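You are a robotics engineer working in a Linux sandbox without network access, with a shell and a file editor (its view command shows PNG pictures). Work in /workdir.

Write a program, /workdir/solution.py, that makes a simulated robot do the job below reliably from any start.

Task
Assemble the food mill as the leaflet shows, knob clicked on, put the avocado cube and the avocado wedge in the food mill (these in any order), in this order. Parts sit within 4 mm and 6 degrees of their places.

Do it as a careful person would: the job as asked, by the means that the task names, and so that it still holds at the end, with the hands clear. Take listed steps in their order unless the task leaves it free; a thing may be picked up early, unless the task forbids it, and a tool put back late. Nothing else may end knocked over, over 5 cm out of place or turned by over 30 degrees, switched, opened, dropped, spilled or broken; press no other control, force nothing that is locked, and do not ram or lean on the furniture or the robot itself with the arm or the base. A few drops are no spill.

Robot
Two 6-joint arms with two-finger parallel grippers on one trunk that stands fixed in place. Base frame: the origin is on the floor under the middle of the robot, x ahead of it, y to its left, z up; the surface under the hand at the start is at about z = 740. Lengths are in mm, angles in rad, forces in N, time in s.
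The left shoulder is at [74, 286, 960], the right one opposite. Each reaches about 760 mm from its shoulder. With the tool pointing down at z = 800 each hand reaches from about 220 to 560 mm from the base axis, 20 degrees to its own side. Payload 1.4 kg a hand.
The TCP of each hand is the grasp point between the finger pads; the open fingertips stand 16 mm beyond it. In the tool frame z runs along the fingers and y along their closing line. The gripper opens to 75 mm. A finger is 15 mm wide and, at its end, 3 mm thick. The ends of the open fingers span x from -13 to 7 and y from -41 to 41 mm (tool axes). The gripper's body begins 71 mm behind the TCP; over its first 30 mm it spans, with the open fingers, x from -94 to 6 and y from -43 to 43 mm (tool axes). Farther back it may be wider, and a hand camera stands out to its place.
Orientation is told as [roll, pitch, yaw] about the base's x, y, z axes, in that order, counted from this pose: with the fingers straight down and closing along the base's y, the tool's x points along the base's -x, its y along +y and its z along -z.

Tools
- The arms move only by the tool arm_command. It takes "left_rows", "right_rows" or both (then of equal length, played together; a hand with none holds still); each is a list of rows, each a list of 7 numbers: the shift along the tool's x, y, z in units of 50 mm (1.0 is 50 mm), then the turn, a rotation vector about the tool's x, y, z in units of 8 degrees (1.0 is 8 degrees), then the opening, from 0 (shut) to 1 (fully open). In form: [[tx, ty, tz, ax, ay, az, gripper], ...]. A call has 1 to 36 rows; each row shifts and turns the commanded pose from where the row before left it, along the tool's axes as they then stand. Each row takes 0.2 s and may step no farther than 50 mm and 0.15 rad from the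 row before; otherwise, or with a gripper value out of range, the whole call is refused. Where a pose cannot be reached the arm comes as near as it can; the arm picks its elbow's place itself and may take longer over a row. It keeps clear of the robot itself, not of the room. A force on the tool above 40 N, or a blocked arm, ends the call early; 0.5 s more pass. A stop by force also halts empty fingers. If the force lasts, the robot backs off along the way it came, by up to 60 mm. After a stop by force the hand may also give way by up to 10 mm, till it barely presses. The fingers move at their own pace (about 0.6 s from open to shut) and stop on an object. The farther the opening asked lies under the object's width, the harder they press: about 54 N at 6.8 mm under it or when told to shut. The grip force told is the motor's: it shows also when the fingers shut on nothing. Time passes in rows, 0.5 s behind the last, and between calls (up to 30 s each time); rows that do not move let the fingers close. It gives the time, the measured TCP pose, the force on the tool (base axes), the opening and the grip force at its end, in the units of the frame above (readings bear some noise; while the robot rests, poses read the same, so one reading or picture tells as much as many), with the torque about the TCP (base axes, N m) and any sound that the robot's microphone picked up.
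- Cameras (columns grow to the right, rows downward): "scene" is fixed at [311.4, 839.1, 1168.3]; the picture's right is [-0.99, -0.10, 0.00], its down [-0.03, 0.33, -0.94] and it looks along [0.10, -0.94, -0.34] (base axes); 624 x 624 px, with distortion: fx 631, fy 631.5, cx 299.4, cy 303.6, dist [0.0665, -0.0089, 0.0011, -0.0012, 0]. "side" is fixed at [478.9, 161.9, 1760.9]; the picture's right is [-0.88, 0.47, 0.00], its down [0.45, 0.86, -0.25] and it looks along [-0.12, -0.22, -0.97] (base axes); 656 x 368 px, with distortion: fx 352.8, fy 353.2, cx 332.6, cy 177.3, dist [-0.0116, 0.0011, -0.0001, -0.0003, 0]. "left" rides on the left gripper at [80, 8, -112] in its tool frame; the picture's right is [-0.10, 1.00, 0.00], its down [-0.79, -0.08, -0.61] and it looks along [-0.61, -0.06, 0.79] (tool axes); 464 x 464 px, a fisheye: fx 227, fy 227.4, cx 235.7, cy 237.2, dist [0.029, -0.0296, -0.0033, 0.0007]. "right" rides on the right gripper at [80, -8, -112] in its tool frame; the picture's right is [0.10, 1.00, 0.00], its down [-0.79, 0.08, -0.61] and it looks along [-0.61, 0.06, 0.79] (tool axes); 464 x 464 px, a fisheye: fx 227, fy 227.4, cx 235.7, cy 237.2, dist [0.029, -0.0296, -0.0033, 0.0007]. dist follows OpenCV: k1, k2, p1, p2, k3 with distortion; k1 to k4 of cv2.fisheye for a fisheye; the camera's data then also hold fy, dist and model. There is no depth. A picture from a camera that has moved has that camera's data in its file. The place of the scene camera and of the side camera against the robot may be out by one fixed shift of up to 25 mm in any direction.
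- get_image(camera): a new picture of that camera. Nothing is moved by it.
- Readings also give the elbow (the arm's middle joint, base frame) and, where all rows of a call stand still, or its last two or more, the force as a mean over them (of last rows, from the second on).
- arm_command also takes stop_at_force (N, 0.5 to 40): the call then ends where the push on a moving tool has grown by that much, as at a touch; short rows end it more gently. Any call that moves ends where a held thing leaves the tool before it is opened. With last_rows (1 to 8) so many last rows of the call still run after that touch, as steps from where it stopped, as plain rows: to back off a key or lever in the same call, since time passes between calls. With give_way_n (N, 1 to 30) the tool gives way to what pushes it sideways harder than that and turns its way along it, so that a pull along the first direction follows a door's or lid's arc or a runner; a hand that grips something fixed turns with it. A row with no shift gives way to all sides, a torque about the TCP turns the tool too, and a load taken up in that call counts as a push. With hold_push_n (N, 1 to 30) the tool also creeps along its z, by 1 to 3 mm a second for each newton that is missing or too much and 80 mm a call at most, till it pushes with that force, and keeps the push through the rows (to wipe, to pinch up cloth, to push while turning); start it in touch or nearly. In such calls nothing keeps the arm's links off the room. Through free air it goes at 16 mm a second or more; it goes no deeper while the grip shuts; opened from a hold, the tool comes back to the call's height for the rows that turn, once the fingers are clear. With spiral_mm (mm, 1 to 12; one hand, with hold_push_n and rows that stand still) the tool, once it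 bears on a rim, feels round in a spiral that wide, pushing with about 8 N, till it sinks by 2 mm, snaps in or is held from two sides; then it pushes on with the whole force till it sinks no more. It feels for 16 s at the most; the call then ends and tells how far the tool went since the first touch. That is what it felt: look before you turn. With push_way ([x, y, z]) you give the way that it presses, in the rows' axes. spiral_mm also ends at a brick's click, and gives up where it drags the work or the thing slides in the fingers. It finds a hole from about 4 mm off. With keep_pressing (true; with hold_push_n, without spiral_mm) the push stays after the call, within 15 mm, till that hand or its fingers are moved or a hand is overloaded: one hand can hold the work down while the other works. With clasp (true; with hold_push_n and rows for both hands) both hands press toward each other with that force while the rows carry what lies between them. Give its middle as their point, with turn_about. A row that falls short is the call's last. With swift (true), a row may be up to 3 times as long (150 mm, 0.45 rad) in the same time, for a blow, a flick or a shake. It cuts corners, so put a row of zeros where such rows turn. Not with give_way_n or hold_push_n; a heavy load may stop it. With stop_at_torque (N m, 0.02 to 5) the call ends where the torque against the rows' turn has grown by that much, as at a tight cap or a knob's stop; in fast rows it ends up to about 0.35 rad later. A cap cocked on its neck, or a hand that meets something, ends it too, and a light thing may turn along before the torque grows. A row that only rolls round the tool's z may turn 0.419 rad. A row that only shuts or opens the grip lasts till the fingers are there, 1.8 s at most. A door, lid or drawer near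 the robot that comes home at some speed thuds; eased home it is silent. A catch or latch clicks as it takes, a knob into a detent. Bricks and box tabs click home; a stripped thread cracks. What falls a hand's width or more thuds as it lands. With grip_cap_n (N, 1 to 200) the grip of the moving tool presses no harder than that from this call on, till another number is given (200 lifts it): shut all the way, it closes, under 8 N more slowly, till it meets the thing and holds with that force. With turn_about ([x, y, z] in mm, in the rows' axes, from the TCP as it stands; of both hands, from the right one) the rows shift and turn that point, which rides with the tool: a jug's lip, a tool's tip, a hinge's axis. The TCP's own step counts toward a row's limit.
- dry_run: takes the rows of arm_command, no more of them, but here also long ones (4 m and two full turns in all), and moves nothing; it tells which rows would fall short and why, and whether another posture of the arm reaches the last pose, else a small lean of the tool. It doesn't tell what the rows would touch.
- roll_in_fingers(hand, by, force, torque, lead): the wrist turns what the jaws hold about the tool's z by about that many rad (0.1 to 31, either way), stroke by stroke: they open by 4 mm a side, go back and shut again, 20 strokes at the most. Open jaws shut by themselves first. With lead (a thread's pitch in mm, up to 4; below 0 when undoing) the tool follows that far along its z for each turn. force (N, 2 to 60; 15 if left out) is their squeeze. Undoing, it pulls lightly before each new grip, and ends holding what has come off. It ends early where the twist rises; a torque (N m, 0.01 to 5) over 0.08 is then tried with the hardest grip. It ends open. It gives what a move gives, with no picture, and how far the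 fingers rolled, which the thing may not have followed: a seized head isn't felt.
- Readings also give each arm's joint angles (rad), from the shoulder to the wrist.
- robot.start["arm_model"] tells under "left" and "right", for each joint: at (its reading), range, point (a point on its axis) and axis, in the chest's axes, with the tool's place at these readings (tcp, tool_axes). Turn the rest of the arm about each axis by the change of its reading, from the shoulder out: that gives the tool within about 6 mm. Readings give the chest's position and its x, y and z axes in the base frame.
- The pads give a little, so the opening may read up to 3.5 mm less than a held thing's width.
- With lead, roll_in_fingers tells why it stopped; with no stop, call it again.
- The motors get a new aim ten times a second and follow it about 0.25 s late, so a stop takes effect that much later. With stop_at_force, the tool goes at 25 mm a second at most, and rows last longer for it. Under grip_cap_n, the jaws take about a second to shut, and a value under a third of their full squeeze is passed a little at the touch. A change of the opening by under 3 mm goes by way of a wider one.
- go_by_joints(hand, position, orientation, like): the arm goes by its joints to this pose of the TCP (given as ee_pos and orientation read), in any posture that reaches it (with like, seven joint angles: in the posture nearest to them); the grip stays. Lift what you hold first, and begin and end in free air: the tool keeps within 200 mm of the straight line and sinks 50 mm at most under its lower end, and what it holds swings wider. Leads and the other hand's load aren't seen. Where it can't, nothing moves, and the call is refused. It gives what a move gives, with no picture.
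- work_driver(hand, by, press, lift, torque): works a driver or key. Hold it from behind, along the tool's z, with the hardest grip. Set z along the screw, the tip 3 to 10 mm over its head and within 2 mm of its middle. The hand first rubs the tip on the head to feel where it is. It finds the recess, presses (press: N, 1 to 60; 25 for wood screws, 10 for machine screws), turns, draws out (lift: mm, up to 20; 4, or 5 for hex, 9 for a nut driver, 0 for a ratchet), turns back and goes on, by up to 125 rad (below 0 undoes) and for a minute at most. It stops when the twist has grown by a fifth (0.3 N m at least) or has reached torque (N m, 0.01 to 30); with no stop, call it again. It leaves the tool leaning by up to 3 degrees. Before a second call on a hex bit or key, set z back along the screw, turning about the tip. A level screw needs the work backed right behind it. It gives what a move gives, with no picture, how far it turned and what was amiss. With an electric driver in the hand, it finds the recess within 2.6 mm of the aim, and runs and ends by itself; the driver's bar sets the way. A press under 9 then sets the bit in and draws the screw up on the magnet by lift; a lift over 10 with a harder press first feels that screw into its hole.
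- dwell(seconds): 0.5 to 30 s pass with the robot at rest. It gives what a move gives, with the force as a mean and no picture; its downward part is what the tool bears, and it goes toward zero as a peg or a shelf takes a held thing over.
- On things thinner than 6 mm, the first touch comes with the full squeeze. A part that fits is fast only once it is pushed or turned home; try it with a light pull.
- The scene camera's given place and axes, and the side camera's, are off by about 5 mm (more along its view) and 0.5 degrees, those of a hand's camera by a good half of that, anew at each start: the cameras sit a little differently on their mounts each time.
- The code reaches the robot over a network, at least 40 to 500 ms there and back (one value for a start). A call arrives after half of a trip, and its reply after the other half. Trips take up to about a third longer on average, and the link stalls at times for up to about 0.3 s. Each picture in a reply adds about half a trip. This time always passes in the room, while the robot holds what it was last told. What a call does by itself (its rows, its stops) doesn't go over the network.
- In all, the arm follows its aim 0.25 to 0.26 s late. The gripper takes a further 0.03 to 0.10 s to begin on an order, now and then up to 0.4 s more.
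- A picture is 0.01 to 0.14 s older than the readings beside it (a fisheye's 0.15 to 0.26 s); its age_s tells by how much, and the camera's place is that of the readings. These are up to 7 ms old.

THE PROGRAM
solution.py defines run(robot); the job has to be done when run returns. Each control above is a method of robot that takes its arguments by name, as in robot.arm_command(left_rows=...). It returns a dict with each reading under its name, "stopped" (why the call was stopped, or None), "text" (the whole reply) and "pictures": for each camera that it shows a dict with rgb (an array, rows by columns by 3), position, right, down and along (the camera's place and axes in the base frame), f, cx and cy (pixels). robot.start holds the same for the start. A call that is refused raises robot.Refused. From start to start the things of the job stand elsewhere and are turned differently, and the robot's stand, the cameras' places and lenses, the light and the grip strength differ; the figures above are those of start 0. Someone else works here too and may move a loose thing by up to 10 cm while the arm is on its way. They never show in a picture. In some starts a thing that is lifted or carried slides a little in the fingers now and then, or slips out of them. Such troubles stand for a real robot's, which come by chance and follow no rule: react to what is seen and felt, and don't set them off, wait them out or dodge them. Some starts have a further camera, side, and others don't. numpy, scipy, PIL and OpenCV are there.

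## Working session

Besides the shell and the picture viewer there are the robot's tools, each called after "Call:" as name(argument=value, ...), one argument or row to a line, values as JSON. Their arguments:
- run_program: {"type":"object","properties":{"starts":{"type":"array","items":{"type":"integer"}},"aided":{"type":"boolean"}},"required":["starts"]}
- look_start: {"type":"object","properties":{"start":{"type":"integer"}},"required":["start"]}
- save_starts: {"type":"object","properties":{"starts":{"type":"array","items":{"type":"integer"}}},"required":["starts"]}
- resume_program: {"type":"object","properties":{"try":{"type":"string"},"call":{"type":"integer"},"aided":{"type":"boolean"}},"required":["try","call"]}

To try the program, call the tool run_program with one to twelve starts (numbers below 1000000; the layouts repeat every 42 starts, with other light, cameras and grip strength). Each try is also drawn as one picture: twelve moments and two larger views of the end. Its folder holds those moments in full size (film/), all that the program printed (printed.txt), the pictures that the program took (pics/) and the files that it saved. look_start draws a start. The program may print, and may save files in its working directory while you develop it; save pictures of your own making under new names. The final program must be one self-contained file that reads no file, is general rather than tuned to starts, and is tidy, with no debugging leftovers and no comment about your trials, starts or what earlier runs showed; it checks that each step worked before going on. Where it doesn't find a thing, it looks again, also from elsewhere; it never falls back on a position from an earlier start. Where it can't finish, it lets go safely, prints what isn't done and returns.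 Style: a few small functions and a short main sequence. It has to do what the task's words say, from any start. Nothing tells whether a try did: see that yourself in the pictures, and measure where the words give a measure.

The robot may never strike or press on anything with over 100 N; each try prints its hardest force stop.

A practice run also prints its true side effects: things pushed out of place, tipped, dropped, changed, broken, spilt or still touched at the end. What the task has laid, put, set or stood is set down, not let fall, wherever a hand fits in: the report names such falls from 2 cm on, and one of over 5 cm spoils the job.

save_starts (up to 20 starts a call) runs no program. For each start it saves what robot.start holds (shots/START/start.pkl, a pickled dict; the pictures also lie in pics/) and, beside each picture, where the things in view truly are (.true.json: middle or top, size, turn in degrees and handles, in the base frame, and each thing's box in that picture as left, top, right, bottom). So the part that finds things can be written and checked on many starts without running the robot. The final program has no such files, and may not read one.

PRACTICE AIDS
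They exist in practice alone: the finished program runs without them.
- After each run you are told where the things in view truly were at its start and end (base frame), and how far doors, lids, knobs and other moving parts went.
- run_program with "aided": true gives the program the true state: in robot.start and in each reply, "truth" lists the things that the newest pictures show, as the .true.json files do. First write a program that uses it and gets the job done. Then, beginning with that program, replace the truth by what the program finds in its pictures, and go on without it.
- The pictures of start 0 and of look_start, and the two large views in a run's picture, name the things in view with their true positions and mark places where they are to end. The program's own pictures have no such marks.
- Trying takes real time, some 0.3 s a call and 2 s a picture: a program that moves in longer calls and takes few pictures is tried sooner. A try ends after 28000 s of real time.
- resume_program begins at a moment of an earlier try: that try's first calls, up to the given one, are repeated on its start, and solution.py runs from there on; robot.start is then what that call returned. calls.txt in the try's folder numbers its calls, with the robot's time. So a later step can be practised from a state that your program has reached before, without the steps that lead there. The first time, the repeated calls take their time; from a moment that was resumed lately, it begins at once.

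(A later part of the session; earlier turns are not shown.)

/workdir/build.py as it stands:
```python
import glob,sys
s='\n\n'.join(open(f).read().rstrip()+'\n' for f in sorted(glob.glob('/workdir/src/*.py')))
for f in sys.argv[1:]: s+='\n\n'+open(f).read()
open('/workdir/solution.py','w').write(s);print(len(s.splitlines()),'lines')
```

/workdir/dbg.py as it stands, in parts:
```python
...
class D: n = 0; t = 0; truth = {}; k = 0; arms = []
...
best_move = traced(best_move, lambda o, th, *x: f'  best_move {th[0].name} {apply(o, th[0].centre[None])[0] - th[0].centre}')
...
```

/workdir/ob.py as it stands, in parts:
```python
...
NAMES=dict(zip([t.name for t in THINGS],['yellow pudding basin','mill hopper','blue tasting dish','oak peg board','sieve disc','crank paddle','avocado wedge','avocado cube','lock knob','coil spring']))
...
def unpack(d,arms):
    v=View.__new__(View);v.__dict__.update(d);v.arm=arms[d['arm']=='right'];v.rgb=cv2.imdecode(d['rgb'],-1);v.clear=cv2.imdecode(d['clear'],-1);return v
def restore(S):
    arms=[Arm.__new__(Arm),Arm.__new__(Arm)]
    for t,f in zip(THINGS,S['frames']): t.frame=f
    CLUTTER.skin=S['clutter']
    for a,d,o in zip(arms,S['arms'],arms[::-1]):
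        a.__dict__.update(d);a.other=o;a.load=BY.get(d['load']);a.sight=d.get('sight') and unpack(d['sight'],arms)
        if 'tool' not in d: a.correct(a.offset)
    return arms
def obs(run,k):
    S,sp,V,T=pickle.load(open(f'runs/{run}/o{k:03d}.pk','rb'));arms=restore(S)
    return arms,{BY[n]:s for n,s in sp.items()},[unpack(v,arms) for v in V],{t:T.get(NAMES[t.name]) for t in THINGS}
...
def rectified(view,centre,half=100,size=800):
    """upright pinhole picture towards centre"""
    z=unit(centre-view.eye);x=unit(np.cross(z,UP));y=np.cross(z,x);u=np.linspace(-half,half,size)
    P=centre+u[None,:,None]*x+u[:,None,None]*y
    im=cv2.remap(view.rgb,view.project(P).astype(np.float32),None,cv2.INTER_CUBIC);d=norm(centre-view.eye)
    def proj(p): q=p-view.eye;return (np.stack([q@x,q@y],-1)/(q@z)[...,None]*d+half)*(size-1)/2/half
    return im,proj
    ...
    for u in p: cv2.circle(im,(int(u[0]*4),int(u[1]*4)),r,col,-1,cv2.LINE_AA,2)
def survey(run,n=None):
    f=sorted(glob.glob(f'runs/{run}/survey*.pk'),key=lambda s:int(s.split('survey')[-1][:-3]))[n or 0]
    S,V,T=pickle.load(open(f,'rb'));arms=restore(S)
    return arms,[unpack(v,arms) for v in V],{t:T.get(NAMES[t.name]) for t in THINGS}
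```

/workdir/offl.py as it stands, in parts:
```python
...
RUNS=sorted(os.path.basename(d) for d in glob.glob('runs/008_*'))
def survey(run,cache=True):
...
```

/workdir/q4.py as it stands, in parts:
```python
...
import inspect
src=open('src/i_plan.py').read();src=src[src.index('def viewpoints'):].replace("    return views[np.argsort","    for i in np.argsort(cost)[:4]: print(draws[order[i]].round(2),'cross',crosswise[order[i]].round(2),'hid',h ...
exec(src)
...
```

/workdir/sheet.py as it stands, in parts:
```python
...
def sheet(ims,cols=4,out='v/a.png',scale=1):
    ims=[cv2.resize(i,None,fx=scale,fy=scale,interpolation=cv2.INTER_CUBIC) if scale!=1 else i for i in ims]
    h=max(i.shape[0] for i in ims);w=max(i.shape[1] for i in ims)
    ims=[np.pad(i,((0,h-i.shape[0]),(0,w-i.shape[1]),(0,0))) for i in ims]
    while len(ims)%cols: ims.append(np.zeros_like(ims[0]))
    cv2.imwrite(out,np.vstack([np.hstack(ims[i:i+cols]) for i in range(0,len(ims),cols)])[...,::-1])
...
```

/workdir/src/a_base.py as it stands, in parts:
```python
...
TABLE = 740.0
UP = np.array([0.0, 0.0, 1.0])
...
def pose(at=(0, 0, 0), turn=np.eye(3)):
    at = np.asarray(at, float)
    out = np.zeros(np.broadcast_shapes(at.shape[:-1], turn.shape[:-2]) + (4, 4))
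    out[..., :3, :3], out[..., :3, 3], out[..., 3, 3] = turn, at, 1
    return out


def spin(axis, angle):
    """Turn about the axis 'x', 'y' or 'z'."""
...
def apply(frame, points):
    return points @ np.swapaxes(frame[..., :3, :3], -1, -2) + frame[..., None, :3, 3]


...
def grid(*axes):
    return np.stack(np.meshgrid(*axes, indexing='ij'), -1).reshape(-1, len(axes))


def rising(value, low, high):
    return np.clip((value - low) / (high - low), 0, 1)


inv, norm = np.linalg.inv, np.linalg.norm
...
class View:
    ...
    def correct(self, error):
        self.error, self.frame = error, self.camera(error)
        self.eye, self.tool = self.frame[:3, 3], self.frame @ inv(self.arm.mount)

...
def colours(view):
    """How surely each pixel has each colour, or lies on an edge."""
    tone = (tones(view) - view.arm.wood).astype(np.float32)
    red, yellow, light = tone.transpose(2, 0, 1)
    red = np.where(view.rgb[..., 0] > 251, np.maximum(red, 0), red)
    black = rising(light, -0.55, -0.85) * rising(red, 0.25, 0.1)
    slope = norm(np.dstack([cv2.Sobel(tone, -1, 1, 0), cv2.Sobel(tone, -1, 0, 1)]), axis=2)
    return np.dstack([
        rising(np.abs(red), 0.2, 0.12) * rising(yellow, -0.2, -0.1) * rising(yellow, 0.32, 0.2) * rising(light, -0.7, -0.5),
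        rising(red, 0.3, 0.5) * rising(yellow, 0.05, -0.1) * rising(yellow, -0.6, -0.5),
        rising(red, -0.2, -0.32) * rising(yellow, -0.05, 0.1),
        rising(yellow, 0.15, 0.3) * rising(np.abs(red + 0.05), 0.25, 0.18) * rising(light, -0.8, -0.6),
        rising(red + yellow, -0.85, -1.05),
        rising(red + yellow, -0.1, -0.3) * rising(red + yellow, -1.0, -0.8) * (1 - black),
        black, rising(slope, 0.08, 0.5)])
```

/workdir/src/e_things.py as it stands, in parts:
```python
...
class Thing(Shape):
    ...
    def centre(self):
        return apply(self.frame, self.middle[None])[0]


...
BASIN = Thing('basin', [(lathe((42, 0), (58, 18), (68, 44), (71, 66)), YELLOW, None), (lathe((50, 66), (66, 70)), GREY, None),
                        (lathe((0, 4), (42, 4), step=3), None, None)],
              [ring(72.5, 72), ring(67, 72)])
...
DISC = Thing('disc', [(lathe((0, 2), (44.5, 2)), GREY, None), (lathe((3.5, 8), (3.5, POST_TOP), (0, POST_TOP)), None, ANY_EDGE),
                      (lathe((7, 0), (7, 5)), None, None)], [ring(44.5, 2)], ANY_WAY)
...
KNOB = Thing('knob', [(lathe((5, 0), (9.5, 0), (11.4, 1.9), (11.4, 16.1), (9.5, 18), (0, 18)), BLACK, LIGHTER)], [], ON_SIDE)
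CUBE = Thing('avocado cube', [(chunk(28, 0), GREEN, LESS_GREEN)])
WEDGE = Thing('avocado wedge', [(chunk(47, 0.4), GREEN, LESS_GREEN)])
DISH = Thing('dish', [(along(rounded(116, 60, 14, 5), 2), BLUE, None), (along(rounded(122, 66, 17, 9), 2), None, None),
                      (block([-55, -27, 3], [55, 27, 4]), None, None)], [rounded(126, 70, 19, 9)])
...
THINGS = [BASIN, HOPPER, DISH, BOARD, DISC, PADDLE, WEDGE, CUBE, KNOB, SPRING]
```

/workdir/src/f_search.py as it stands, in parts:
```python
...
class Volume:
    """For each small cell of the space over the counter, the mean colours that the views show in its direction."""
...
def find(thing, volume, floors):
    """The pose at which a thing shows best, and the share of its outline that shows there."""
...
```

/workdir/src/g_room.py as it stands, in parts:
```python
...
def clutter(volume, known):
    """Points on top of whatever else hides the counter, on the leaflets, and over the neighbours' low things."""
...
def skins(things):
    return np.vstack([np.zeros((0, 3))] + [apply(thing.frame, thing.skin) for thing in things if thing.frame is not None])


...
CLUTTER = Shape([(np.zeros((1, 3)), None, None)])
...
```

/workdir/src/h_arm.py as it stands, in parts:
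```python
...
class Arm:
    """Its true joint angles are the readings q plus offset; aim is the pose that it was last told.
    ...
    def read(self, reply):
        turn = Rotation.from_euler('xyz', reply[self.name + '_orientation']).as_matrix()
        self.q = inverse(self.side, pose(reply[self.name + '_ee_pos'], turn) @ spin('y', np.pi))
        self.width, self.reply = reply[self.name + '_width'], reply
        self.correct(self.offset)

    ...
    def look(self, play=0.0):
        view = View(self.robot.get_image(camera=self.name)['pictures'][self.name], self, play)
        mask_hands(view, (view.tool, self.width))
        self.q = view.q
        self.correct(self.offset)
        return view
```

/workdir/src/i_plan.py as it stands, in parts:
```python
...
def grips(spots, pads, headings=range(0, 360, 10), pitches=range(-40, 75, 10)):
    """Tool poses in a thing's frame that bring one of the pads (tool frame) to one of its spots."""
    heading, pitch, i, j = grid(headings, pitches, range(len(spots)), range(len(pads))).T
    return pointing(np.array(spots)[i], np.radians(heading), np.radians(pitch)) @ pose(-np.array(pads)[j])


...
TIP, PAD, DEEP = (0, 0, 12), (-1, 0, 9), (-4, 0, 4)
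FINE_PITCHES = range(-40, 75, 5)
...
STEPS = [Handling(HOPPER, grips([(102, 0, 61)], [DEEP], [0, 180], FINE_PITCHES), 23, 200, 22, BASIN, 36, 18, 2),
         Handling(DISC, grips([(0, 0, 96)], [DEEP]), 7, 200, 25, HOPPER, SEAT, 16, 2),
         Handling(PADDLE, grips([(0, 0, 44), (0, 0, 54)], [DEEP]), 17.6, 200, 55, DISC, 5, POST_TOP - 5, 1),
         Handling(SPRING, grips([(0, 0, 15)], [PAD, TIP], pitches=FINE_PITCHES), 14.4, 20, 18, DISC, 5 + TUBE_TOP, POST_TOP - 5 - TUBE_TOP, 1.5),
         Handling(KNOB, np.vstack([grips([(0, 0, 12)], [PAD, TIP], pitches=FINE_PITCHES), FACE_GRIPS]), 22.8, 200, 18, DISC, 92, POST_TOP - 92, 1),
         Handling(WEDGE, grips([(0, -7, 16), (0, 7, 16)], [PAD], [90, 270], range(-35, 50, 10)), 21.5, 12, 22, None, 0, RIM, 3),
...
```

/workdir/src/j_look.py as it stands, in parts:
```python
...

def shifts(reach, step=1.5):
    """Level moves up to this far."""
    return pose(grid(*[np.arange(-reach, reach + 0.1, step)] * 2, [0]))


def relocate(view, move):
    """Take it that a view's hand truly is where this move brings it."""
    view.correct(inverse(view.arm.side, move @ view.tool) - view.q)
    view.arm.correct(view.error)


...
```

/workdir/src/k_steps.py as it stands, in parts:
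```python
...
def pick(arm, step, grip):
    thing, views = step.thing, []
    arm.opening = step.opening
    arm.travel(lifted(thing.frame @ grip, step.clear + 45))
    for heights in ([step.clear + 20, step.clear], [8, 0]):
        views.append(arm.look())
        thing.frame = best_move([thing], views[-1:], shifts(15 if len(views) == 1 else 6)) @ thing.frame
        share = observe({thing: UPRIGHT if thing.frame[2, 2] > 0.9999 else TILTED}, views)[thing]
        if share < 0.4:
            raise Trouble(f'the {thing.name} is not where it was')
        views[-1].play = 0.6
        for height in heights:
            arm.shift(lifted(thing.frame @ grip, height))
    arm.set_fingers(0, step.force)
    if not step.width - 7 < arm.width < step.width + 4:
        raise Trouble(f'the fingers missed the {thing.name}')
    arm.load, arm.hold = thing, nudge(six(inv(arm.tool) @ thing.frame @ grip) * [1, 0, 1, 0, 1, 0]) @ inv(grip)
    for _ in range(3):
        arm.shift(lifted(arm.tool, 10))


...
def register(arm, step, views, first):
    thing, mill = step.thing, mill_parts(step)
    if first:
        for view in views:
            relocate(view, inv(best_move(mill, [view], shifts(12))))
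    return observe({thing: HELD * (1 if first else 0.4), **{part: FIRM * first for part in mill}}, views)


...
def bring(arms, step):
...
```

View /workdir/v/a.png

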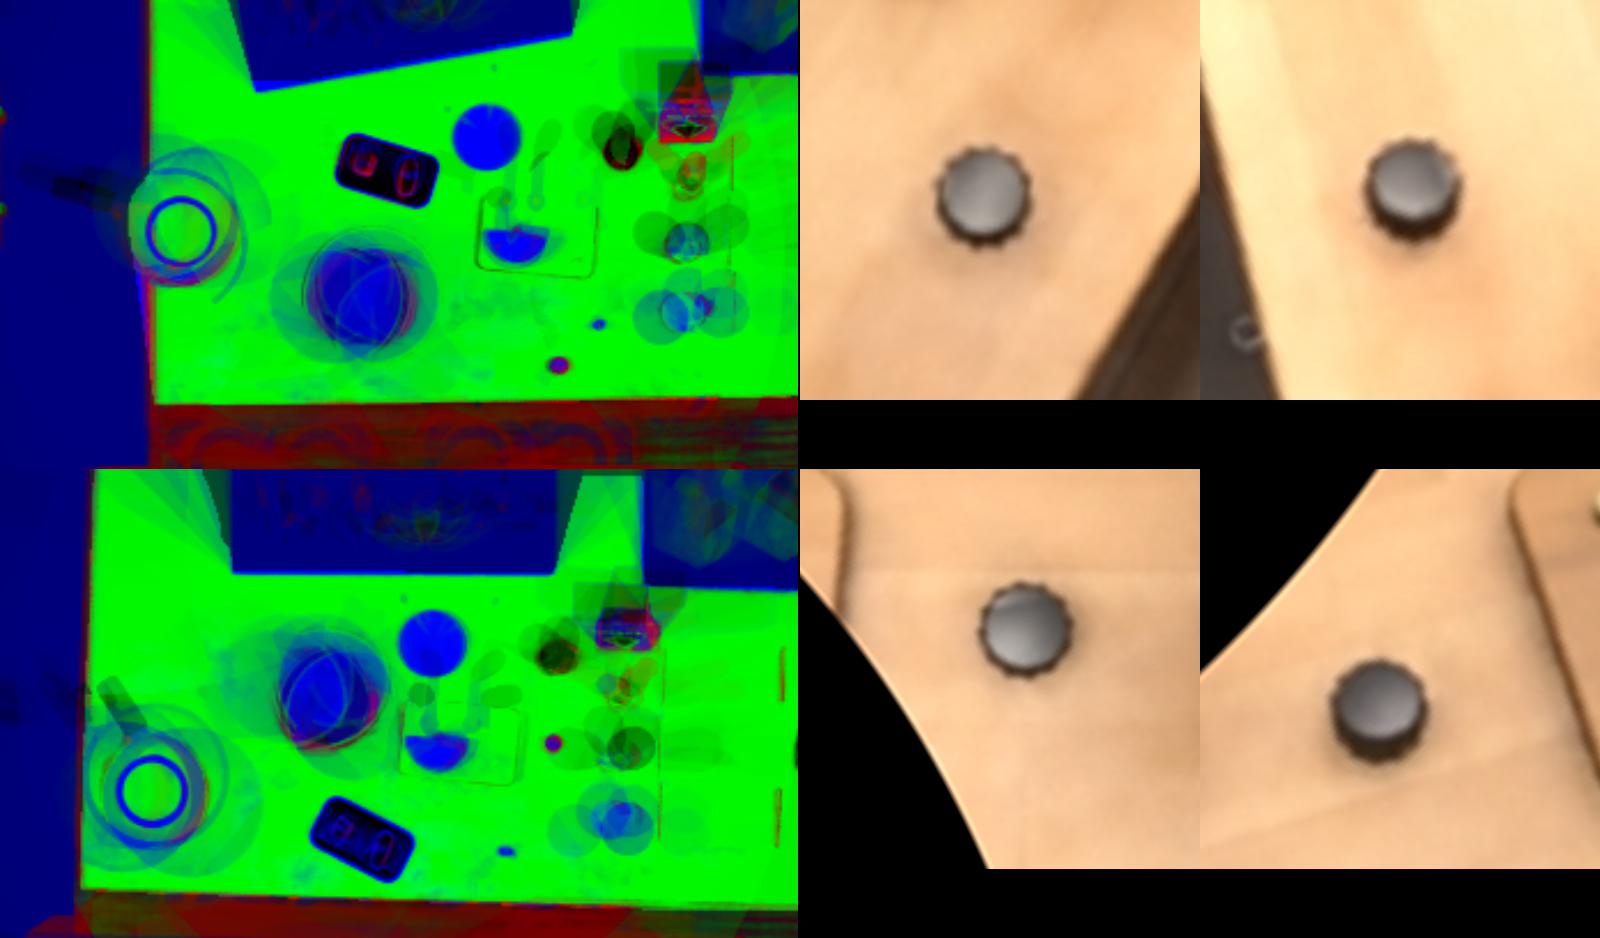

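```bash
cd /workdir && python3 - <<'E'
import re
s=open('src/a_base.py').read()
s=s.replace("""    slope = norm(np.dstack""","""    grey = rising(red + yellow, -0.1, -0.3) * rising(red + yellow, -1.0, -0.8)
    slope = norm(np.dstack""")
s=s.replace("""        rising(red + yellow, -0.1, -0.3) * rising(red + yellow, -1.0, -0.8) * (1 - black),
        black, rising""","""        grey * (1 - black), np.maximum(black, grey), rising""")
open('src/a_base.py','w').write(s)
E
cat > conv.py <<'E'
# bring all recorded surveys into one format: sv/NAME.pk
import os,offl
from offl import *
os.makedirs('sv',exist_ok=True)
def packview(v): return {**{k: x for k, x in v.__dict__.items() if k in ('width', 'play', 'q', 'error', 'frame', 'eye', 'tool', 'focal', 'centre', 'lens')}, 'arm': v.arm.name, 'rgb': cv2.imencode('.png', v.rgb)[1], 'clear': cv2.imencode('.png', v.clear)[1]}
for run in RUNS:
    at,V,arms,T=survey(run);A=[arms['left'],arms['right']]
    for a in A:
        a.usual_offset=a.offset;a.correct(a.offset);a.sight=[v for v in V if v.arm is a][0]
    S=dict(n=0,frames=[None]*10,clutter=np.zeros((1,3)),arms=[{k:v for k,v in a.__dict__.items() if k not in('robot','other','reply','sight')}|{'sight':packview(a.sight)} for a in A])
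    pickle.dump((S,[packview(v) for v in V],T),open(f"sv/{int(run.split('start')[1]):04d}.pk",'wb'))
E
python3 conv.py; ls runs/*/survey*; cp runs/015_start3/survey35.pk sv/0003.pk; cp runs/015_start18/survey35.pk sv/0018.pk; ls -la sv; du -sh runs; df -h . | tail -1
```

```text
runs/011_start3/survey35.pk
runs/011_start6/survey35.pk
runs/014_start18/survey35.pk
runs/014_start3/survey35.pk
runs/015_start18/survey35.pk
runs/015_start3/survey35.pk
total 75056
drwxr-xr-x  2 agent agent    4096 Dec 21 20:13 .
drwxr-xr-x 11 agent agent    4096 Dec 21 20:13 ..
-rw-r--r--  1 agent agent 5516228 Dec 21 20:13 0003.pk
-rw-r--r--  1 agent agent 5473148 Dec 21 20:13 0018.pk
-rw-r--r--  1 agent agent 5513050 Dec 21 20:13 0047.pk
-rw-r--r--  1 agent agent 5566795 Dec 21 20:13 0050.pk
-rw-r--r--  1 agent agent 5612520 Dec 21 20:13 0051.pk
-rw-r--r--  1 agent agent 5517455 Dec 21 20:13 0058.pk
-rw-r--r--  1 agent agent 5484787 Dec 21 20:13 0059.pk
-rw-r--r--  1 agent agent 5309634 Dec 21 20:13 0065.pk
-rw-r--r--  1 agent agent 5547718 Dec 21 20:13 0067.pk
-rw-r--r--  1 agent agent 5218670 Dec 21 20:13 0069.pk
-rw-r--r--  1 agent agent 5489711 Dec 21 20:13 0073.pk
-rw-r--r--  1 agent agent 5510554 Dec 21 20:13 0077.pk
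-rw-r--r--  1 agent agent 5576085 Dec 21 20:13 0086.pk
-rw-r--r--  1 agent agent 5473883 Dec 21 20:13 0126.pk
784M	runs
/dev/vda        252G  2.6G   79G   4% /
```

```bash
cd /workdir && cat > q6.py <<'E'
from ob import *
ims=[]
for run in ('015_start3','015_start18'):
  for k in (26,28):
    arms,sp,V,T=obs(run,k);c=DISC.frame[:3,3]+[0,0,90]
    ims+=[rectified(v,c,35,380)[0] for v in V]
sheet(ims,4)
E
python3 q6.py
```

```text
(no output)
```

View /workdir/v/a.png

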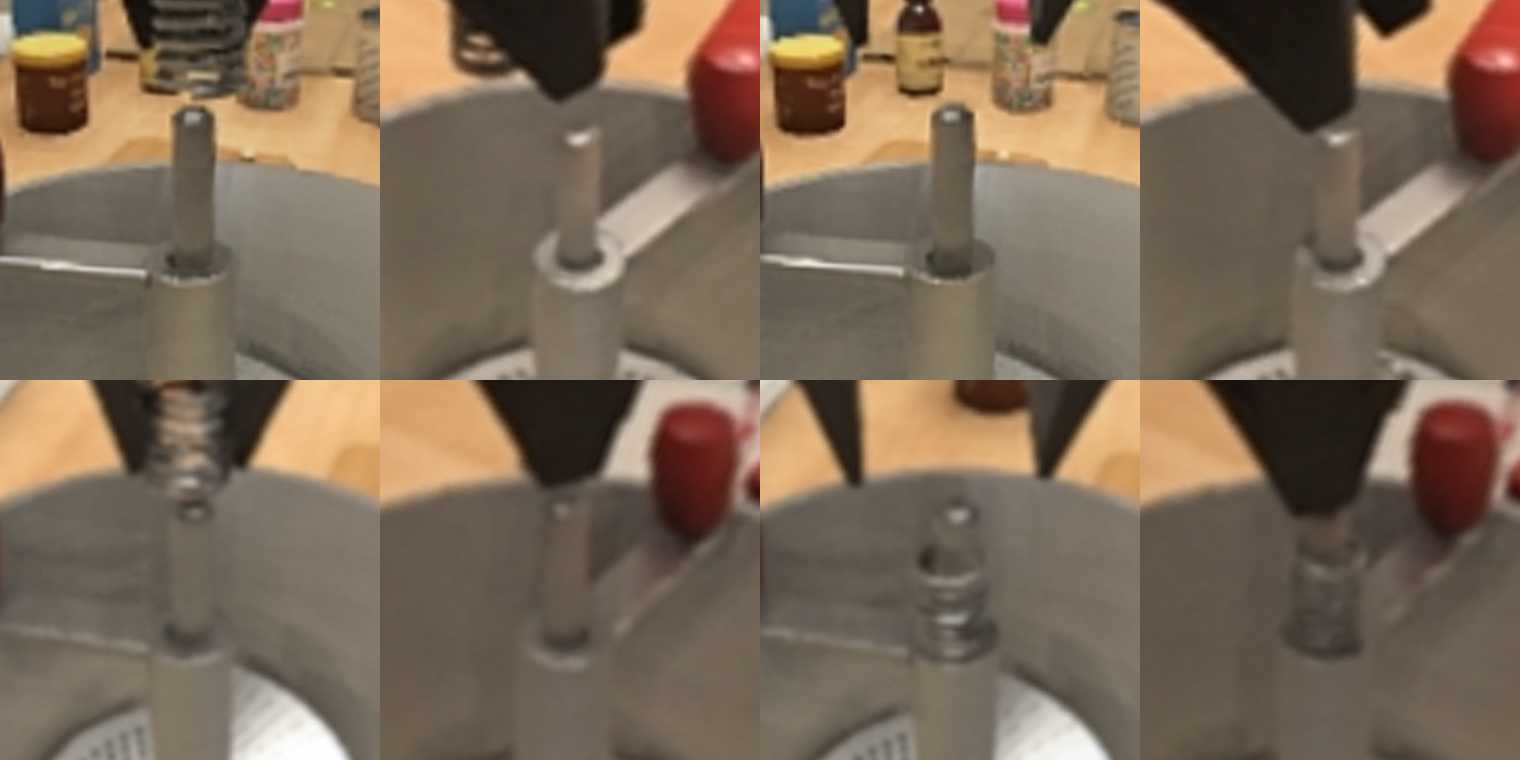

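```bash
cd /workdir && cp runs/011_start6/survey35.pk sv/0006.pk && python3 - <<'E'
s=open('ob.py').read()
i=s.index('def survey(run')
s=s[:i]+'''def survey(name):
    S,V,T=pickle.load(open(name if '/' in str(name) else f'sv/{int(name):04d}.pk','rb'));arms=restore(S)
    return arms,[unpack(v,arms) for v in V],{t:T.get(NAMES[t.name]) for t in THINGS}|{n:t for n,t in T.items() if n not in NAMES.values()}
SV=sorted(int(f[3:7]) for f in glob.glob('sv/????.pk'))
def tiltof(F): return np.degrees(np.arccos(np.clip(F[2,2],-1,1)))
def align_truth(T):
    """rigid planar map from truth to the survey's frame"""
    A=np.array([T[t]['centre'][:2] for t in (BASIN,DISH,DISC,CUBE,WEDGE)]);B=np.array([t.centre[:2] for t in (BASIN,DISH,DISC,CUBE,WEDGE)])
    a,b=A-A.mean(0),B-B.mean(0);ang=np.arctan2((a[:,0]*b[:,1]-a[:,1]*b[:,0]).sum(),(a*b).sum())
    return pose([*B.mean(0),0])@spin('z',ang)@pose([*-A.mean(0),0])
'''
open('ob.py','w').write(s)
E
cat > t20.py <<'E'
# locate on saved surveys; caches frames
from ob import *
from multiprocessing import Pool
def job(n):
    cv2.setNumThreads(1)
    arms,V,T=survey(n);t0=time.time()
    for t in THINGS: t.frame=None
    CLUTTER.skin=np.zeros((1,3));vol=Volume(V);sh={}
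    for t in THINGS: t.frame,sh[t]=find(t,vol,TABLE+np.array([0,4,12] if t.size<70 else [0]))
    CLUTTER.skin=clutter(vol,skins(THINGS));M=align_truth(T)
    pickle.dump(([t.frame for t in THINGS],CLUTTER.skin),open(f'sv/{n:04d}.loc','wb'))
    return f'{n:4d} '+' '.join(f"{t.name.split()[-1][:3]}{sh[t]:.2f}/{norm(t.centre-apply(M,np.array([T[t]['centre']],float))[0]):.0f}"+(f"t{tiltof(t.frame):.0f}({T[t]['tilt']})" if T[t]['tilt']>5 or tiltof(t.frame)>5 else '') for t in THINGS)+f' {time.time()-t0:.0f}s'
if __name__=='__main__':
    with Pool(2) as p:
        for l in p.imap(job,[int(a) for a in sys.argv[1:]] or SV): print(l,flush=True)
E
OMP_NUM_THREADS=1 OPENBLAS_NUM_THREADS=1 python3 t20.py
```

```text
   3 bas0.89/1 hop0.76/2 dis0.65/2 boa0.57/4 dis0.82/1 pad0.85/1 wed0.86/1 cub0.92/2 kno0.93/1 spr0.58/1 28s
   6 bas0.78/2 hop0.67/2 dis0.73/1 boa0.19/233 dis0.83/1 pad0.81/1 wed0.87/2 cub0.88/2 kno0.91/3 spr0.44/2 26s
  18 bas0.77/2 hop0.79/2 dis0.77/0 boa0.62/4 dis0.76/1 pad0.82/2 wed0.86/2 cub0.88/1 kno0.56/3 spr0.57/1 30s
  47 bas0.88/1 hop0.76/1 dis0.77/0 boa0.58/2 dis0.84/1 pad0.82/1 wed0.91/2 cub0.87/2 kno0.84/1t82(85) spr0.68/2 23s
  50 bas0.84/2 hop0.82/1 dis0.80/1 boa0.71/4 dis0.86/1 pad0.75/1t55(57) wed0.89/2 cub0.90/2 kno0.71/1t95(143) spr0.59/1 27s
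  51 bas0.84/1 hop0.84/2 dis0.85/1 boa0.69/4 dis0.81/1 pad0.65/1t62(65) wed0.92/2 cub0.88/1 kno0.94/2 spr0.52/1 25s
  58 bas0.86/1 hop0.85/2 dis0.71/1 boa0.76/5 dis0.87/2 pad0.74/1t56(57) wed0.90/2 cub0.93/2 kno0.93/1 spr0.63/1 23s
  59 bas0.88/2 hop0.82/1 dis0.81/1 boa0.65/3 dis0.84/2 pad0.61/2t68(71) wed0.92/2 cub0.87/1 kno0.94/1 spr0.72/0 25s
  65 bas0.85/1 hop0.80/2 dis0.76/2 boa0.68/4 dis0.81/1 pad0.63/1t54(57) wed0.90/3 cub0.85/1 kno0.93/2 spr0.73/3t94(90) 27s
  67 bas0.83/1 hop0.75/1 dis0.69/0 boa0.64/3 dis0.86/0 pad0.70/2t47(50) wed0.84/2 cub0.92/2 kno0.94/1 spr0.51/1 29s
  69 bas0.79/2 hop0.75/1 dis0.70/2 boa0.54/4 dis0.80/1 pad0.66/1t56(57) wed0.90/2 cub0.89/1 kno0.83/1t0(180) spr0.61/2 31s
  73 bas0.86/1 hop0.79/1 dis0.66/3 boa0.75/5 dis0.83/1 pad0.74/1t55(57) wed0.76/1 cub0.92/2 kno0.94/1 spr0.59/1 26s
  77 bas0.91/1 hop0.83/1 dis0.85/1 boa0.60/4 dis0.83/1 pad0.80/0 wed0.87/1 cub0.83/1 kno0.93/1 spr0.74/1 33s
  86 bas0.87/1 hop0.79/1 dis0.76/1 boa0.67/5 dis0.81/1 pad0.84/0 wed0.85/1 cub0.81/2 kno0.91/1 spr0.49/6 24s
 126 bas0.79/1 hop0.77/1 dis0.90/1 boa0.58/5 dis0.82/2 pad0.73/1t49(50) wed0.85/2 cub0.82/2 kno0.94/1 spr0.69/1 23s
```

```bash
cd /workdir && python3 - <<'E'
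s=open('src/j_look.py').read()
i=s.index('def shifts(');j=s.index('def relocate')
s=s[:i]+'''def shifts(way, sideways, lengthways=0.0):
    """Moves across a direction and along it, up to these distances."""
    steps = [np.arange(-reach, reach + 0.1, 1.5) for reach in (lengthways, sideways, sideways)]
    return pose(grid(*steps) @ np.linalg.svd(way[None])[2])


'''+s[j:]
open('src/j_look.py','w').write(s)
s=open('src/k_steps.py').read()
s=s.replace("""    for heights in ([step.clear + 20, step.clear], [8, 0]):
        views.append(arm.look())
        thing.frame = best_move([thing], views[-1:], shifts(15 if len(views) == 1 else 6)) @ thing.frame
""","""    for reach, heights in (((15, 0), [step.clear + 20, step.clear]), ((1.5, 18), [8, 0]), ((0, 3), [])):
        views.append(arm.look())
        thing.frame = best_move([thing], views[-1:], shifts(thing.centre - views[0].eye, *reach)) @ thing.frame
""")
s=s.replace("shifts(12)","shifts(UP, 12)")
open('src/k_steps.py','w').write(s)
s=open('src/i_plan.py').read()
s=s.replace("grips([(0, 0, 15)], [PAD, TIP], pitches=FINE_PITCHES)","grips([(0, 0, 16.5)], [TIP], pitches=FINE_PITCHES)")
open('src/i_plan.py','w').write(s)
E
cat > r1.py <<'E'
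def resumed(robot):
    arms = [Arm(robot, 'left'), Arm(robot, 'right')]
    arms[0].other, arms[1].other = arms[1], arms[0]
    restore(pickle.load(open('/workdir/runs/015_start18/state187.pk', 'rb')), arms); D.n = 187
    frames, CLUTTER.skin = pickle.load(open('/workdir/sv/0018.loc', 'rb'))
    KNOB.frame = frames[THINGS.index(KNOB)]
    for step in STEPS[4:]:
        bring(arms, step)
E
python3 build.py dbg.py r1.py; tail -3 runs/015_start18/calls.txt
```

```text
1376 lines
185 369.7 s get_image
186 376.3 s arm_command
187 381.2 s arm_command
```

Call:
resume_program(
  try="015_start18",
  call=187,
  aided=true,
)

```text
start 18: the program ran to its end; ended at 378 s after 0 calls; force stops 0; side effects: none; picture: runs/016_start18/film.png
truly, at the start (base frame, mm): yellow pudding basin middle [440.0, 104.0, 776.0], turned -93.0 degrees; mill hopper middle [346.0, 348.0, 774.0], turned 35.0 degrees; sieve disc middle [523.0, -33.0, 793.0], turned -90.0 degrees; crank paddle middle [405.0, -44.0, 800.0], turned -4.0 degrees; coil spring middle [251.0, -138.0, 750.0], turned -80.0 degrees; lock knob middle [394.0, -195.0, 749.0], turned 38.0 degrees; avocado cube middle [274.0, 77.0, 756.0], turned -122.0 degrees; food mill top [315.0, 326.0, 765.0], turned -55.0 degrees; avocado wedge middle [248.0, 25.0, 756.0], turned -110.0 degrees; blue tasting dish middle [261.0, 51.0, 744.0], turned -116.0 degrees; oak peg board middle [393.0, -71.0, 757.0], turned -94.0 degrees; condensed milk tin middle [297.0, -275.0, 773.0], turned -90.0 degrees; sprinkles jar middle [382.0, -275.0, 777.0], turned -90.0 degrees; chocolate tub middle [507.0, -197.0, 767.0], turned -90.0 degrees; vanilla bottle middle [460.0, -283.0, 781.0], turned -90.0 degrees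; wafer box middle [540.0, -283.0, 780.0], turned -90.0 degrees
truly, at the end (base frame, mm): yellow pudding basin middle [440.0, 104.0, 776.0], turned -93.0 degrees; mill hopper middle [478.0, 106.0, 810.0], turned 3.0 degrees; sieve disc middle [440.0, 106.0, 833.0], turned -137.0 degrees; crank paddle middle [448.0, 106.0, 834.0], turned 2.0 degrees; coil spring middle [440.0, 107.0, 865.0], turned -70.0 degrees; lock knob middle [394.0, -195.0, 749.0], turned 38.0 degrees; avocado cube middle [274.0, 77.0, 756.0], turned -122.0 degrees; food mill top [440.0, 104.0, 802.0], turned -87.0 degrees; avocado wedge middle [248.0, 25.0, 756.0], turned -110.0 degrees; brown carton left bottom flap middle [310.0, -415.0, 748.0], turned to 0.0 degrees (shut 90.0, open 0.0); condensed milk tin middle [297.0, -275.0, 773.0], turned -90.0 degrees; brown carton front bottom flap middle [306.0, -440.0, 742.0], turned to 0.0 degrees (shut 90.0, open 0.0); sprinkles jar middle [382.0, -275.0, 777.0], turned -90.0 degrees; brown carton left wall middle [400.0, -415.0, 748.0], turned to 2.0 degrees (shut 90.0, open 0.0); brown carton middle [400.0, -440.0, 742.0], turned -90.0 degrees; vanilla bottle middle [460.0, -283.0, 781.0], turned -90.0 degrees
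truly, parts that move: brown carton left bottom flap turns from 90 (shut) to 0 (open) degrees: 0 at the start, 0 to 0 on the way, 0 at the end; brown carton front bottom flap turns from 90 (shut) to 0 (open) degrees: 0 at the start, 0 to 0 on the way, 0 at the end; brown carton left wall turns from 90 (shut) to 0 (open) degrees: 2 at the start, 2 to 2 on the way, 2 at the end; brown carton left top flap turns from 90 (shut) to 0 (open) degrees: 0 at the start, 0 to 0 on the way, 0 at the end; brown carton front top flap turns from 90 (shut) to 0 (open) degrees: 0 at the start, 0 to 0 on the way, 0 at the end
*x); D.arms.append(a)
                     ~~~~~^^^^^^^
  File "solution.py", line 824, in __init__
    self.mount = self.stated = inv(self.aim) @ picture_frame(robot.start['pictures'][name])
                                                             ~~~~~~~~~~~~~~~~~~~~~~~^^^^^^
KeyError: 'left'
```

```bash
cd /workdir && cat >> dbg.py <<'E'
def revive(robot, path):
    arms = [Arm.__new__(Arm), Arm.__new__(Arm)]; S = pickle.load(open('/workdir/runs/' + path, 'rb')); restore(S, arms); D.n = S['n']; D.arms = arms
    for a, o in zip(arms, arms[::-1]): a.robot, a.other = robot, o
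    r = robot.dwell(seconds=0.5)
    for a in arms: a.read(r)
    return arms
E
cat > r1.py <<'E'
def resumed(robot):
    arms = revive(robot, '015_start18/state187.pk')
    frames, CLUTTER.skin = pickle.load(open('/workdir/sv/0018.loc', 'rb'))
    KNOB.frame = frames[THINGS.index(KNOB)]
    for step in STEPS[4:]:
        bring(arms, step)
E
python3 build.py dbg.py r1.py
```

```text
1380 lines
```

Call:
resume_program(
  try="015_start18",
  call=187,
  aided=true,
)

```text
start 18: the program ran to its end; ended at 621 s after 135 calls; force stops 0; side effects: none; picture: runs/017_start18/film.png
truly, at the start (base frame, mm): yellow pudding basin middle [440.0, 104.0, 776.0], turned -93.0 degrees; mill hopper middle [346.0, 348.0, 774.0], turned 35.0 degrees; sieve disc middle [523.0, -33.0, 793.0], turned -90.0 degrees; crank paddle middle [405.0, -44.0, 800.0], turned -4.0 degrees; coil spring middle [251.0, -138.0, 750.0], turned -80.0 degrees; lock knob middle [394.0, -195.0, 749.0], turned 38.0 degrees; avocado cube middle [274.0, 77.0, 756.0], turned -122.0 degrees; food mill top [315.0, 326.0, 765.0], turned -55.0 degrees; avocado wedge middle [248.0, 25.0, 756.0], turned -110.0 degrees; blue tasting dish middle [261.0, 51.0, 744.0], turned -116.0 degrees; oak peg board middle [393.0, -71.0, 757.0], turned -94.0 degrees; condensed milk tin middle [297.0, -275.0, 773.0], turned -90.0 degrees; sprinkles jar middle [382.0, -275.0, 777.0], turned -90.0 degrees; chocolate tub middle [507.0, -197.0, 767.0], turned -90.0 degrees; vanilla bottle middle [460.0, -283.0, 781.0], turned -90.0 degrees; wafer box middle [540.0, -283.0, 780.0], turned -90.0 degrees
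truly, at the end (base frame, mm): yellow pudding basin middle [441.0, 103.0, 776.0], turned -93.0 degrees; mill hopper middle [479.0, 105.0, 810.0], turned 3.0 degrees; sieve disc middle [442.0, 102.0, 833.0], turned -135.0 degrees; crank paddle middle [450.0, 102.0, 834.0], turned 3.0 degrees; coil spring middle [442.0, 103.0, 865.0], turned -69.0 degrees; lock knob middle [442.0, 102.0, 886.0], turned 45.0 degrees; avocado cube middle [264.0, -164.0, 752.0], turned 176.0 degrees; food mill top [441.0, 103.0, 802.0], turned -87.0 degrees; avocado wedge middle [271.0, 252.0, 752.0], turned -18.0 degrees; brown carton left bottom flap middle [310.0, -415.0, 748.0], turned to 0.0 degrees (shut 90.0, open 0.0); condensed milk tin middle [297.0, -275.0, 773.0], turned -90.0 degrees; brown carton front bottom flap middle [306.0, -440.0, 742.0], turned to 0.0 degrees (shut 90.0, open 0.0); sprinkles jar middle [382.0, -275.0, 777.0], turned -90.0 degrees; brown carton left wall middle [400.0, -415.0, 748.0], turned to 2.0 degrees (shut 90.0, open 0.0); brown carton middle [400.0, -440.0, 742.0], turned -90.0 degrees; vanilla bottle middle [460.0, -283.0, 781.0], turned -90.0 degrees
truly, parts that move: brown carton left bottom flap turns from 90 (shut) to 0 (open) degrees: 0 at the start, 0 to 0 on the way, 0 at the end; brown carton front bottom flap turns from 90 (shut) to 0 (open) degrees: 0 at the start, 0 to 0 on the way, 0 at the end; brown carton left wall turns from 90 (shut) to 0 (open) degrees: 2 at the start, 2 to 2 on the way, 2 at the end
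```

```bash
cd /workdir && sed -n '1,/BRING avocado cube/p' runs/017_start18/log.txt | cut -c1-260 | head -75
```

```text
[188 379s] ==== BRING knob
[188 379s] PLAN knob L h-65 p40 q[ 0.9  1.1  1.2  0.2  1.5 -0.1] -> h-60 p40 q[ 0.4  0.3  1.8  0.4  1.2 -0.6] (True, np.float64(0.0))
[190 389s]   best_move knob [ 1.5 -5.3  6.8]
[190 389s] o1 knob moved [ 0.6 -1.8 -1.2] drift tilt0.0 z743.0 kno0.92(69) T[ 394. -195.  749.] y38 t0
[191 391s]     shift [-0.9  2.3 -3.6] z798.5 lag[0.3 1.5 2.7] F[-3.2  4.6  1.2] w36.3
[192 393s]     shift [-0.1  0.4  0.1] z782.3 lag[0.1 2.1 3. ] F[-2.   3.5  1.1] w36.3
[193 393s]   best_move knob [-1.6  0.3  1.4]
[193 393s] o2 knob moved [ 0.4 -1.  -1.1] drift [-0.6 -0.4  0.3] tilt0.0 z743.2 kno0.75(69)/0.64(79) T[ 394. -195.  749.] y38 t0
[194 395s]     shift [ 1.9 -2.3  1.4] z773.9 lag[ 2.7 -1.1  5. ] F[ 0.8 -1.1  0.6] w36.3
[195 397s]     shift [-1.   0.6 -0. ] z764.4 lag[ 1.8 -0.4  5. ] F[-1.4  2.6  1.5] w36.3
[196 397s]   best_move knob [0. 0. 0.]
[196 397s] o3 knob moved [ 0.  -1.4 -0.5] drift [-0.5 -0.4  0.3] [ 0.1  0.2 -0. ] tilt0.0 z742.7 kno0.79(68)/0.77(78)/0.67(80) T[ 394. -195.  749.] y38 t0
[197 399s]   fingers 22.5 59.4N
[198 401s]     shift [-1.   1.3 -9.8] z764.5 lag[ 0.8  1.1 -4.7] F[-0.1 -0.1 -1.3] w22.5
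[199 402s]     shift [-1.4  1.7 -2.4] z772.1 lag[-0.6  2.8 -7. ] F[ 1.1 -1.4 -1.9] w22.5
[200 404s]     shift [ 0.1 -0.   0.5] z782.6 lag[-0.4  2.7 -6.6] F[ 1.  -0.8 -1.3] w22.5
[201 409s]   travel left [454.5 101.7 950.3] off [ 2.4 -0.9 -0.9] 0.3deg
[205 415s]   best_move basin [1.5 0.  0. ]
[205 415s]   best_move basin [-6.   4.5  0. ]
[205 415s] o4 knob moved [-0.8  0.3 -0.4] drift [-0.1 -1.1  0. ] [0.6 1.3 0.7] tilt4.8 rel[  0.6  -0.9 144.8] kno0.93(50)/0.48(44) spr0.14(52)/0.46(45) T[441. 105. 936.] y42 t1
[206 418s]     shift [-2.1  1.5 -1.8] z933.1 lag[-0.6  0.4 -1.8] F[ 1.9 -0.5  0.1] w22.5
[207 419s]     shift [ 0.4 -0.3  4.1] z928.1 lag[-0.   0.4  2.3] F[ 0.4 -0.1  1.2] w22.5
[209 419s] o5 knob moved [-1.   1.2  0.2] drift [-0.8  1.   0.2] [-0.1  0.1 -0. ] tilt0.5 rel[  0.7   0.1 125.3] kno0.96(51)/0.53(43) spr0.26(58)/0.33(46) T[440. 106. 916.] y42 t6
[210 422s]     shift [-0.5  0.7 -0.7] z917.2 lag[-0.3  0.9  2.5] F[0.3 0.1 0.9] w22.5
[211 423s]     shift [ 0.5 -0.8 -0.9] z912.9 lag[0.2 0.2 1.6] F[0.8 0.3 1.1] w22.5
[213 423s] o6 knob moved [0.1 1.9 0.2] drift [0.  2.1 0.2] [-0.1  0.1 -0. ] tilt0.4 rel[  1.8   0.3 110.1] kno0.92(50)/0.51(41) spr0.41(61)/0.32(45) T[442. 105. 901.] y42 t6
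[214 426s]     shift [-2.9  1.9 -6.5] z943.3 lag[-1.8  1.7 -4.3] F[-0.4 -0.1 -1.5] w22.5
[215 428s]     shift [ 1.9 -0.5  6.7] z941.4 lag[0.1 1.3 2.2] F[1.7 0.1 1.1] w22.5
[216 429s]     shift [0.3 0.  0.4] z924.1 lag[0.1 1.4 2.7] F[-0.1 -0.1  0.9] w22.5
[218 429s] o7 knob moved [ 0.1 -0.7 -0.2] drift [ 0.2 -0.9 -0.2] [-0. -0. -0.] tilt0.2 rel[  1.6  -1.6 121. ] kno0.98(50)/0.50(43) spr0.39(59)/0.28(45) T[441. 104. 912.] y42 t6
[219 432s]     shift [-0.4 -0.3 -1.7] z916.1 lag[-0.2  0.6  1.9] F[0.4 0.3 1.2] w22.5
[220 433s]     shift [ 0.4  0.1 -0.8] z913.0 lag[0.2 0.7 1.1] F[ 1.4 -0.5  1.1] w22.5
[222 433s] o8 knob moved [-0.5 -0.2  0.3] drift [-0.6 -0.1  0.3] [-0.1  0.1 -0. ] tilt0.4 rel[  1.2  -1.  110.4] kno0.98(49)/0.56(42) spr0.33(61)/0.39(46) T[441. 104. 901.] y42 t6
[223 435s]     shift [-0.7  0.6  0.7] z907.9 lag[-0.4  1.   2.7] F[-0.7 -0.2  0.9] w22.5
[224 437s]     shift [ 3.  -1.9  6.3] z906.7 lag[ 2.8 -0.9  8.6] F[-0.6  0.7  3.5] w22.5
[226 437s] o9 knob moved [-0.6 -0.2 -0.2] drift [-0.7 -0.1 -0.2] [-0.1  0.1  0. ] tilt1.9 rel[  3.9  -3.6 103.7] kno0.97(49)/0.52(42) spr0.33(63)/0.15(45) T[444. 102. 895.] y42 t7
[227 456s] TEXT the left tool went since the first touch: [-1.0, -0.3, -0.8]
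[229 456s] o10 knob moved [-1.6  1.   1.8] drift [-1.8  1.2  1.8] [-1.2  1.1  0.2] tilt11.6 rel[ 3.9 -4.8 95.3] kno0.96(49)/0.55(41) spr0.20(59)/0.21(35) T[443. 101. 887.] y41 t16
[230 459s]   fingers 36.5 0.1N
[231 460s]     shift [-1.7  0.6 -4.9] z856.0 lag[-31.6  13.2 -49. ] F[ 1.1 -0.1 -2.4] w36.5
[232 462s]     shift [ 3.  -0.7 -0.9] z881.0 lag[-27.5  12.1 -50.5] F[-1.1  0.2 -1.5] w36.5
[234 462s] o11 knob moved [-1.6  2.3 -0.5] drift [ 1.1  1.  -1.4] [-0.   0.2 -0. ] tilt10.7 rel[ 2.2 -2.4 94.8] kno0.29(42)/0.75(59) spr0.48(34)/0.29(35) T[442. 102. 886.] y45 t0
[236 473s]   travel left [ 290.  400. 1000.] off [-11.6  -2.7  -1.4] 10.1deg
[236 473s] ==== BRING avocado wedge
[236 473s] PLAN avocado wedge L h-22 p-5 q[0.9 0.8 1.7 0.8 1.5 0.5] -> h68 p-5 q[-0.   0.4  2.4  0.4  1.5  1.2] (False, np.float64(8.364005360400892))
[237 479s]   travel left [269.9  18.5 834.3] off [-35.3  15.7 -25. ] 9.9deg
[238 479s]   best_move avocado wedge [-0.9 -4.4  0.6]
[238 479s] o12 avocado wedge moved [-1.5  0.4  2.8] drift tilt0.0 z745.6 avo0.90(91) T[248.  25. 756.] y-110 t0
[239 481s]     shift [-6.5  1.6 -5.3] z807.4 lag[-37.7  15.4 -32.5] F[ 1.8 -2.8 -0.8] w35.5
[240 483s]     shift [-1.6 -0.2  4.7] z797.4 lag[-39.   15.4 -28.5] F[ 0.1 -0.7  0.4] w35.5
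[241 483s]   best_move avocado wedge [ 1.9 -0.5 -0.8]
[241 483s] o13 avocado wedge moved [-0.2  0.6  1.2] drift [1.2 0.1 0.4] tilt0.0 z746.0 avo0.86(90)/0.79(105) T[248.  25. 756.] y-110 t0
[242 485s]     shift [-3.8  2.7 -2.3] z776.7 lag[-43.2  18.8 -29.7] F[-2.   1.9  1.1] w35.5
[243 486s]     shift [-0.7  0.6 -0.3] z770.8 lag[-43.9  19.4 -30.2] F[-2.8  3.   1. ] w35.5
[244 486s]   best_move avocado wedge [0. 0. 0.]
[244 486s] o14 avocado wedge moved [ 0.3 -0.1 -0.2] drift [0.5 0.  0.1] [-0.1  0.1 -0.1] tilt0.0 z745.8 avo0.95(90)/0.83(105)/0.84(121) T[248.  25. 756.] y-110 t0
[245 490s]   fingers 23.6 15.8N
[246 491s]     shift [-0.1  0.7 -5.1] z775.1 lag[-42.9  19.7 -35.7] F[-0.5  0.2 -1.7] w23.6
[247 493s]     shift [ 2.1 -1.3 -0.1] z785.0 lag[-40.8  18.3 -36. ] F[ 0.3 -0.8 -2.3] w23.6
[248 494s]     shift [ 1.1 -1.2  0.3] z795.3 lag[-39.6  17.  -35.8] F[-0.6  0.3 -1.5] w23.6
[249 499s]   travel left [302.4 253.  872.4] off [-29.1  10.3 -12.5] 10.0deg
[253 507s]   best_move basin [-1.5  3.   0. ]
[253 507s]   best_move basin [-12.    4.5   0. ]
[253 507s] o15 avocado wedge moved [-0.6  3.8  1.5] drift [-0.4  3.5  2.6] [-5.4 -1.1  0.2] tilt11.9 rel[-200.6  169.7   54.3] avo0.64(84)/0.29(55) kno0.00(0)/0.57(29) T[237. 268. 845.] y-18 t11
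[254 510s]     shift [3.7 0.3 1.4] z860.2 lag[-33.2  14.5 -14.3] F[ 1.4  0.2 -0.2] w23.6
[255 511s]     shift [-0.3 -0.3  2.5] z850.3 lag[-33.8  14.4 -11.3] F[-0.   0.3  1.2] w23.6
[257 511s] o16 avocado wedge moved [-0.5  1.2  0.9] drift [-0.8  0.7  0.5] [-0.  0. -0.] tilt0.7 rel[-160.2  154.2   42.7] avo0.57(81)/0.43(51) kno0.00(0)/0.41(29) T[274. 253. 833.] y-18 t3
[258 514s]     shift [-0.4  0.1 -1.5] z839.9 lag[-35.4  15.  -12.1] F[-1.2  0.7  1.2] w23.6
[259 515s]     shift [-1.5  0.2 -1.2] z836.1 lag[-37.   15.2 -13.4] F[ 1.1  0.1 -0.3] w23.6
[261 515s] o17 avocado wedge moved [-0.7  0.   0.4] drift [-0.7  0.   0.4] [-0.   0.1 -0. ] tilt0.2 rel[-161.6  153.4   28.7] avo0.54(81)/0.43(49) kno0.00(0)/0.44(29) T[273. 252. 820.] y-18 t3
[262 518s]     shift [0.8 0.5 1.2] z829.1 lag[-37.   15.6 -12.2] F[-0.7  0.2  1.1] w23.6
[263 519s]     shift [-0.3  1.5  0.1] z818.8 lag[-37.7  16.9 -11.6] F[-0.4 -0.7  1.1] w23.6
[264 521s]     shift [-2.2  0.9 -1.1] z808.3 lag[-40.3  18.  -12.4] F[-0.5  0.1  1.5] w23.6
[265 522s]     shift [-2.2  1.2 -1.5] z798.7 lag[-42.8  19.1 -13.4] F[-0.3  0.1  0.2] w23.6
[266 524s]     shift [0.9 0.8 1.6] z792.6 lag[-42.   20.  -12.1] F[0.6 0.8 1. ] w23.6
```

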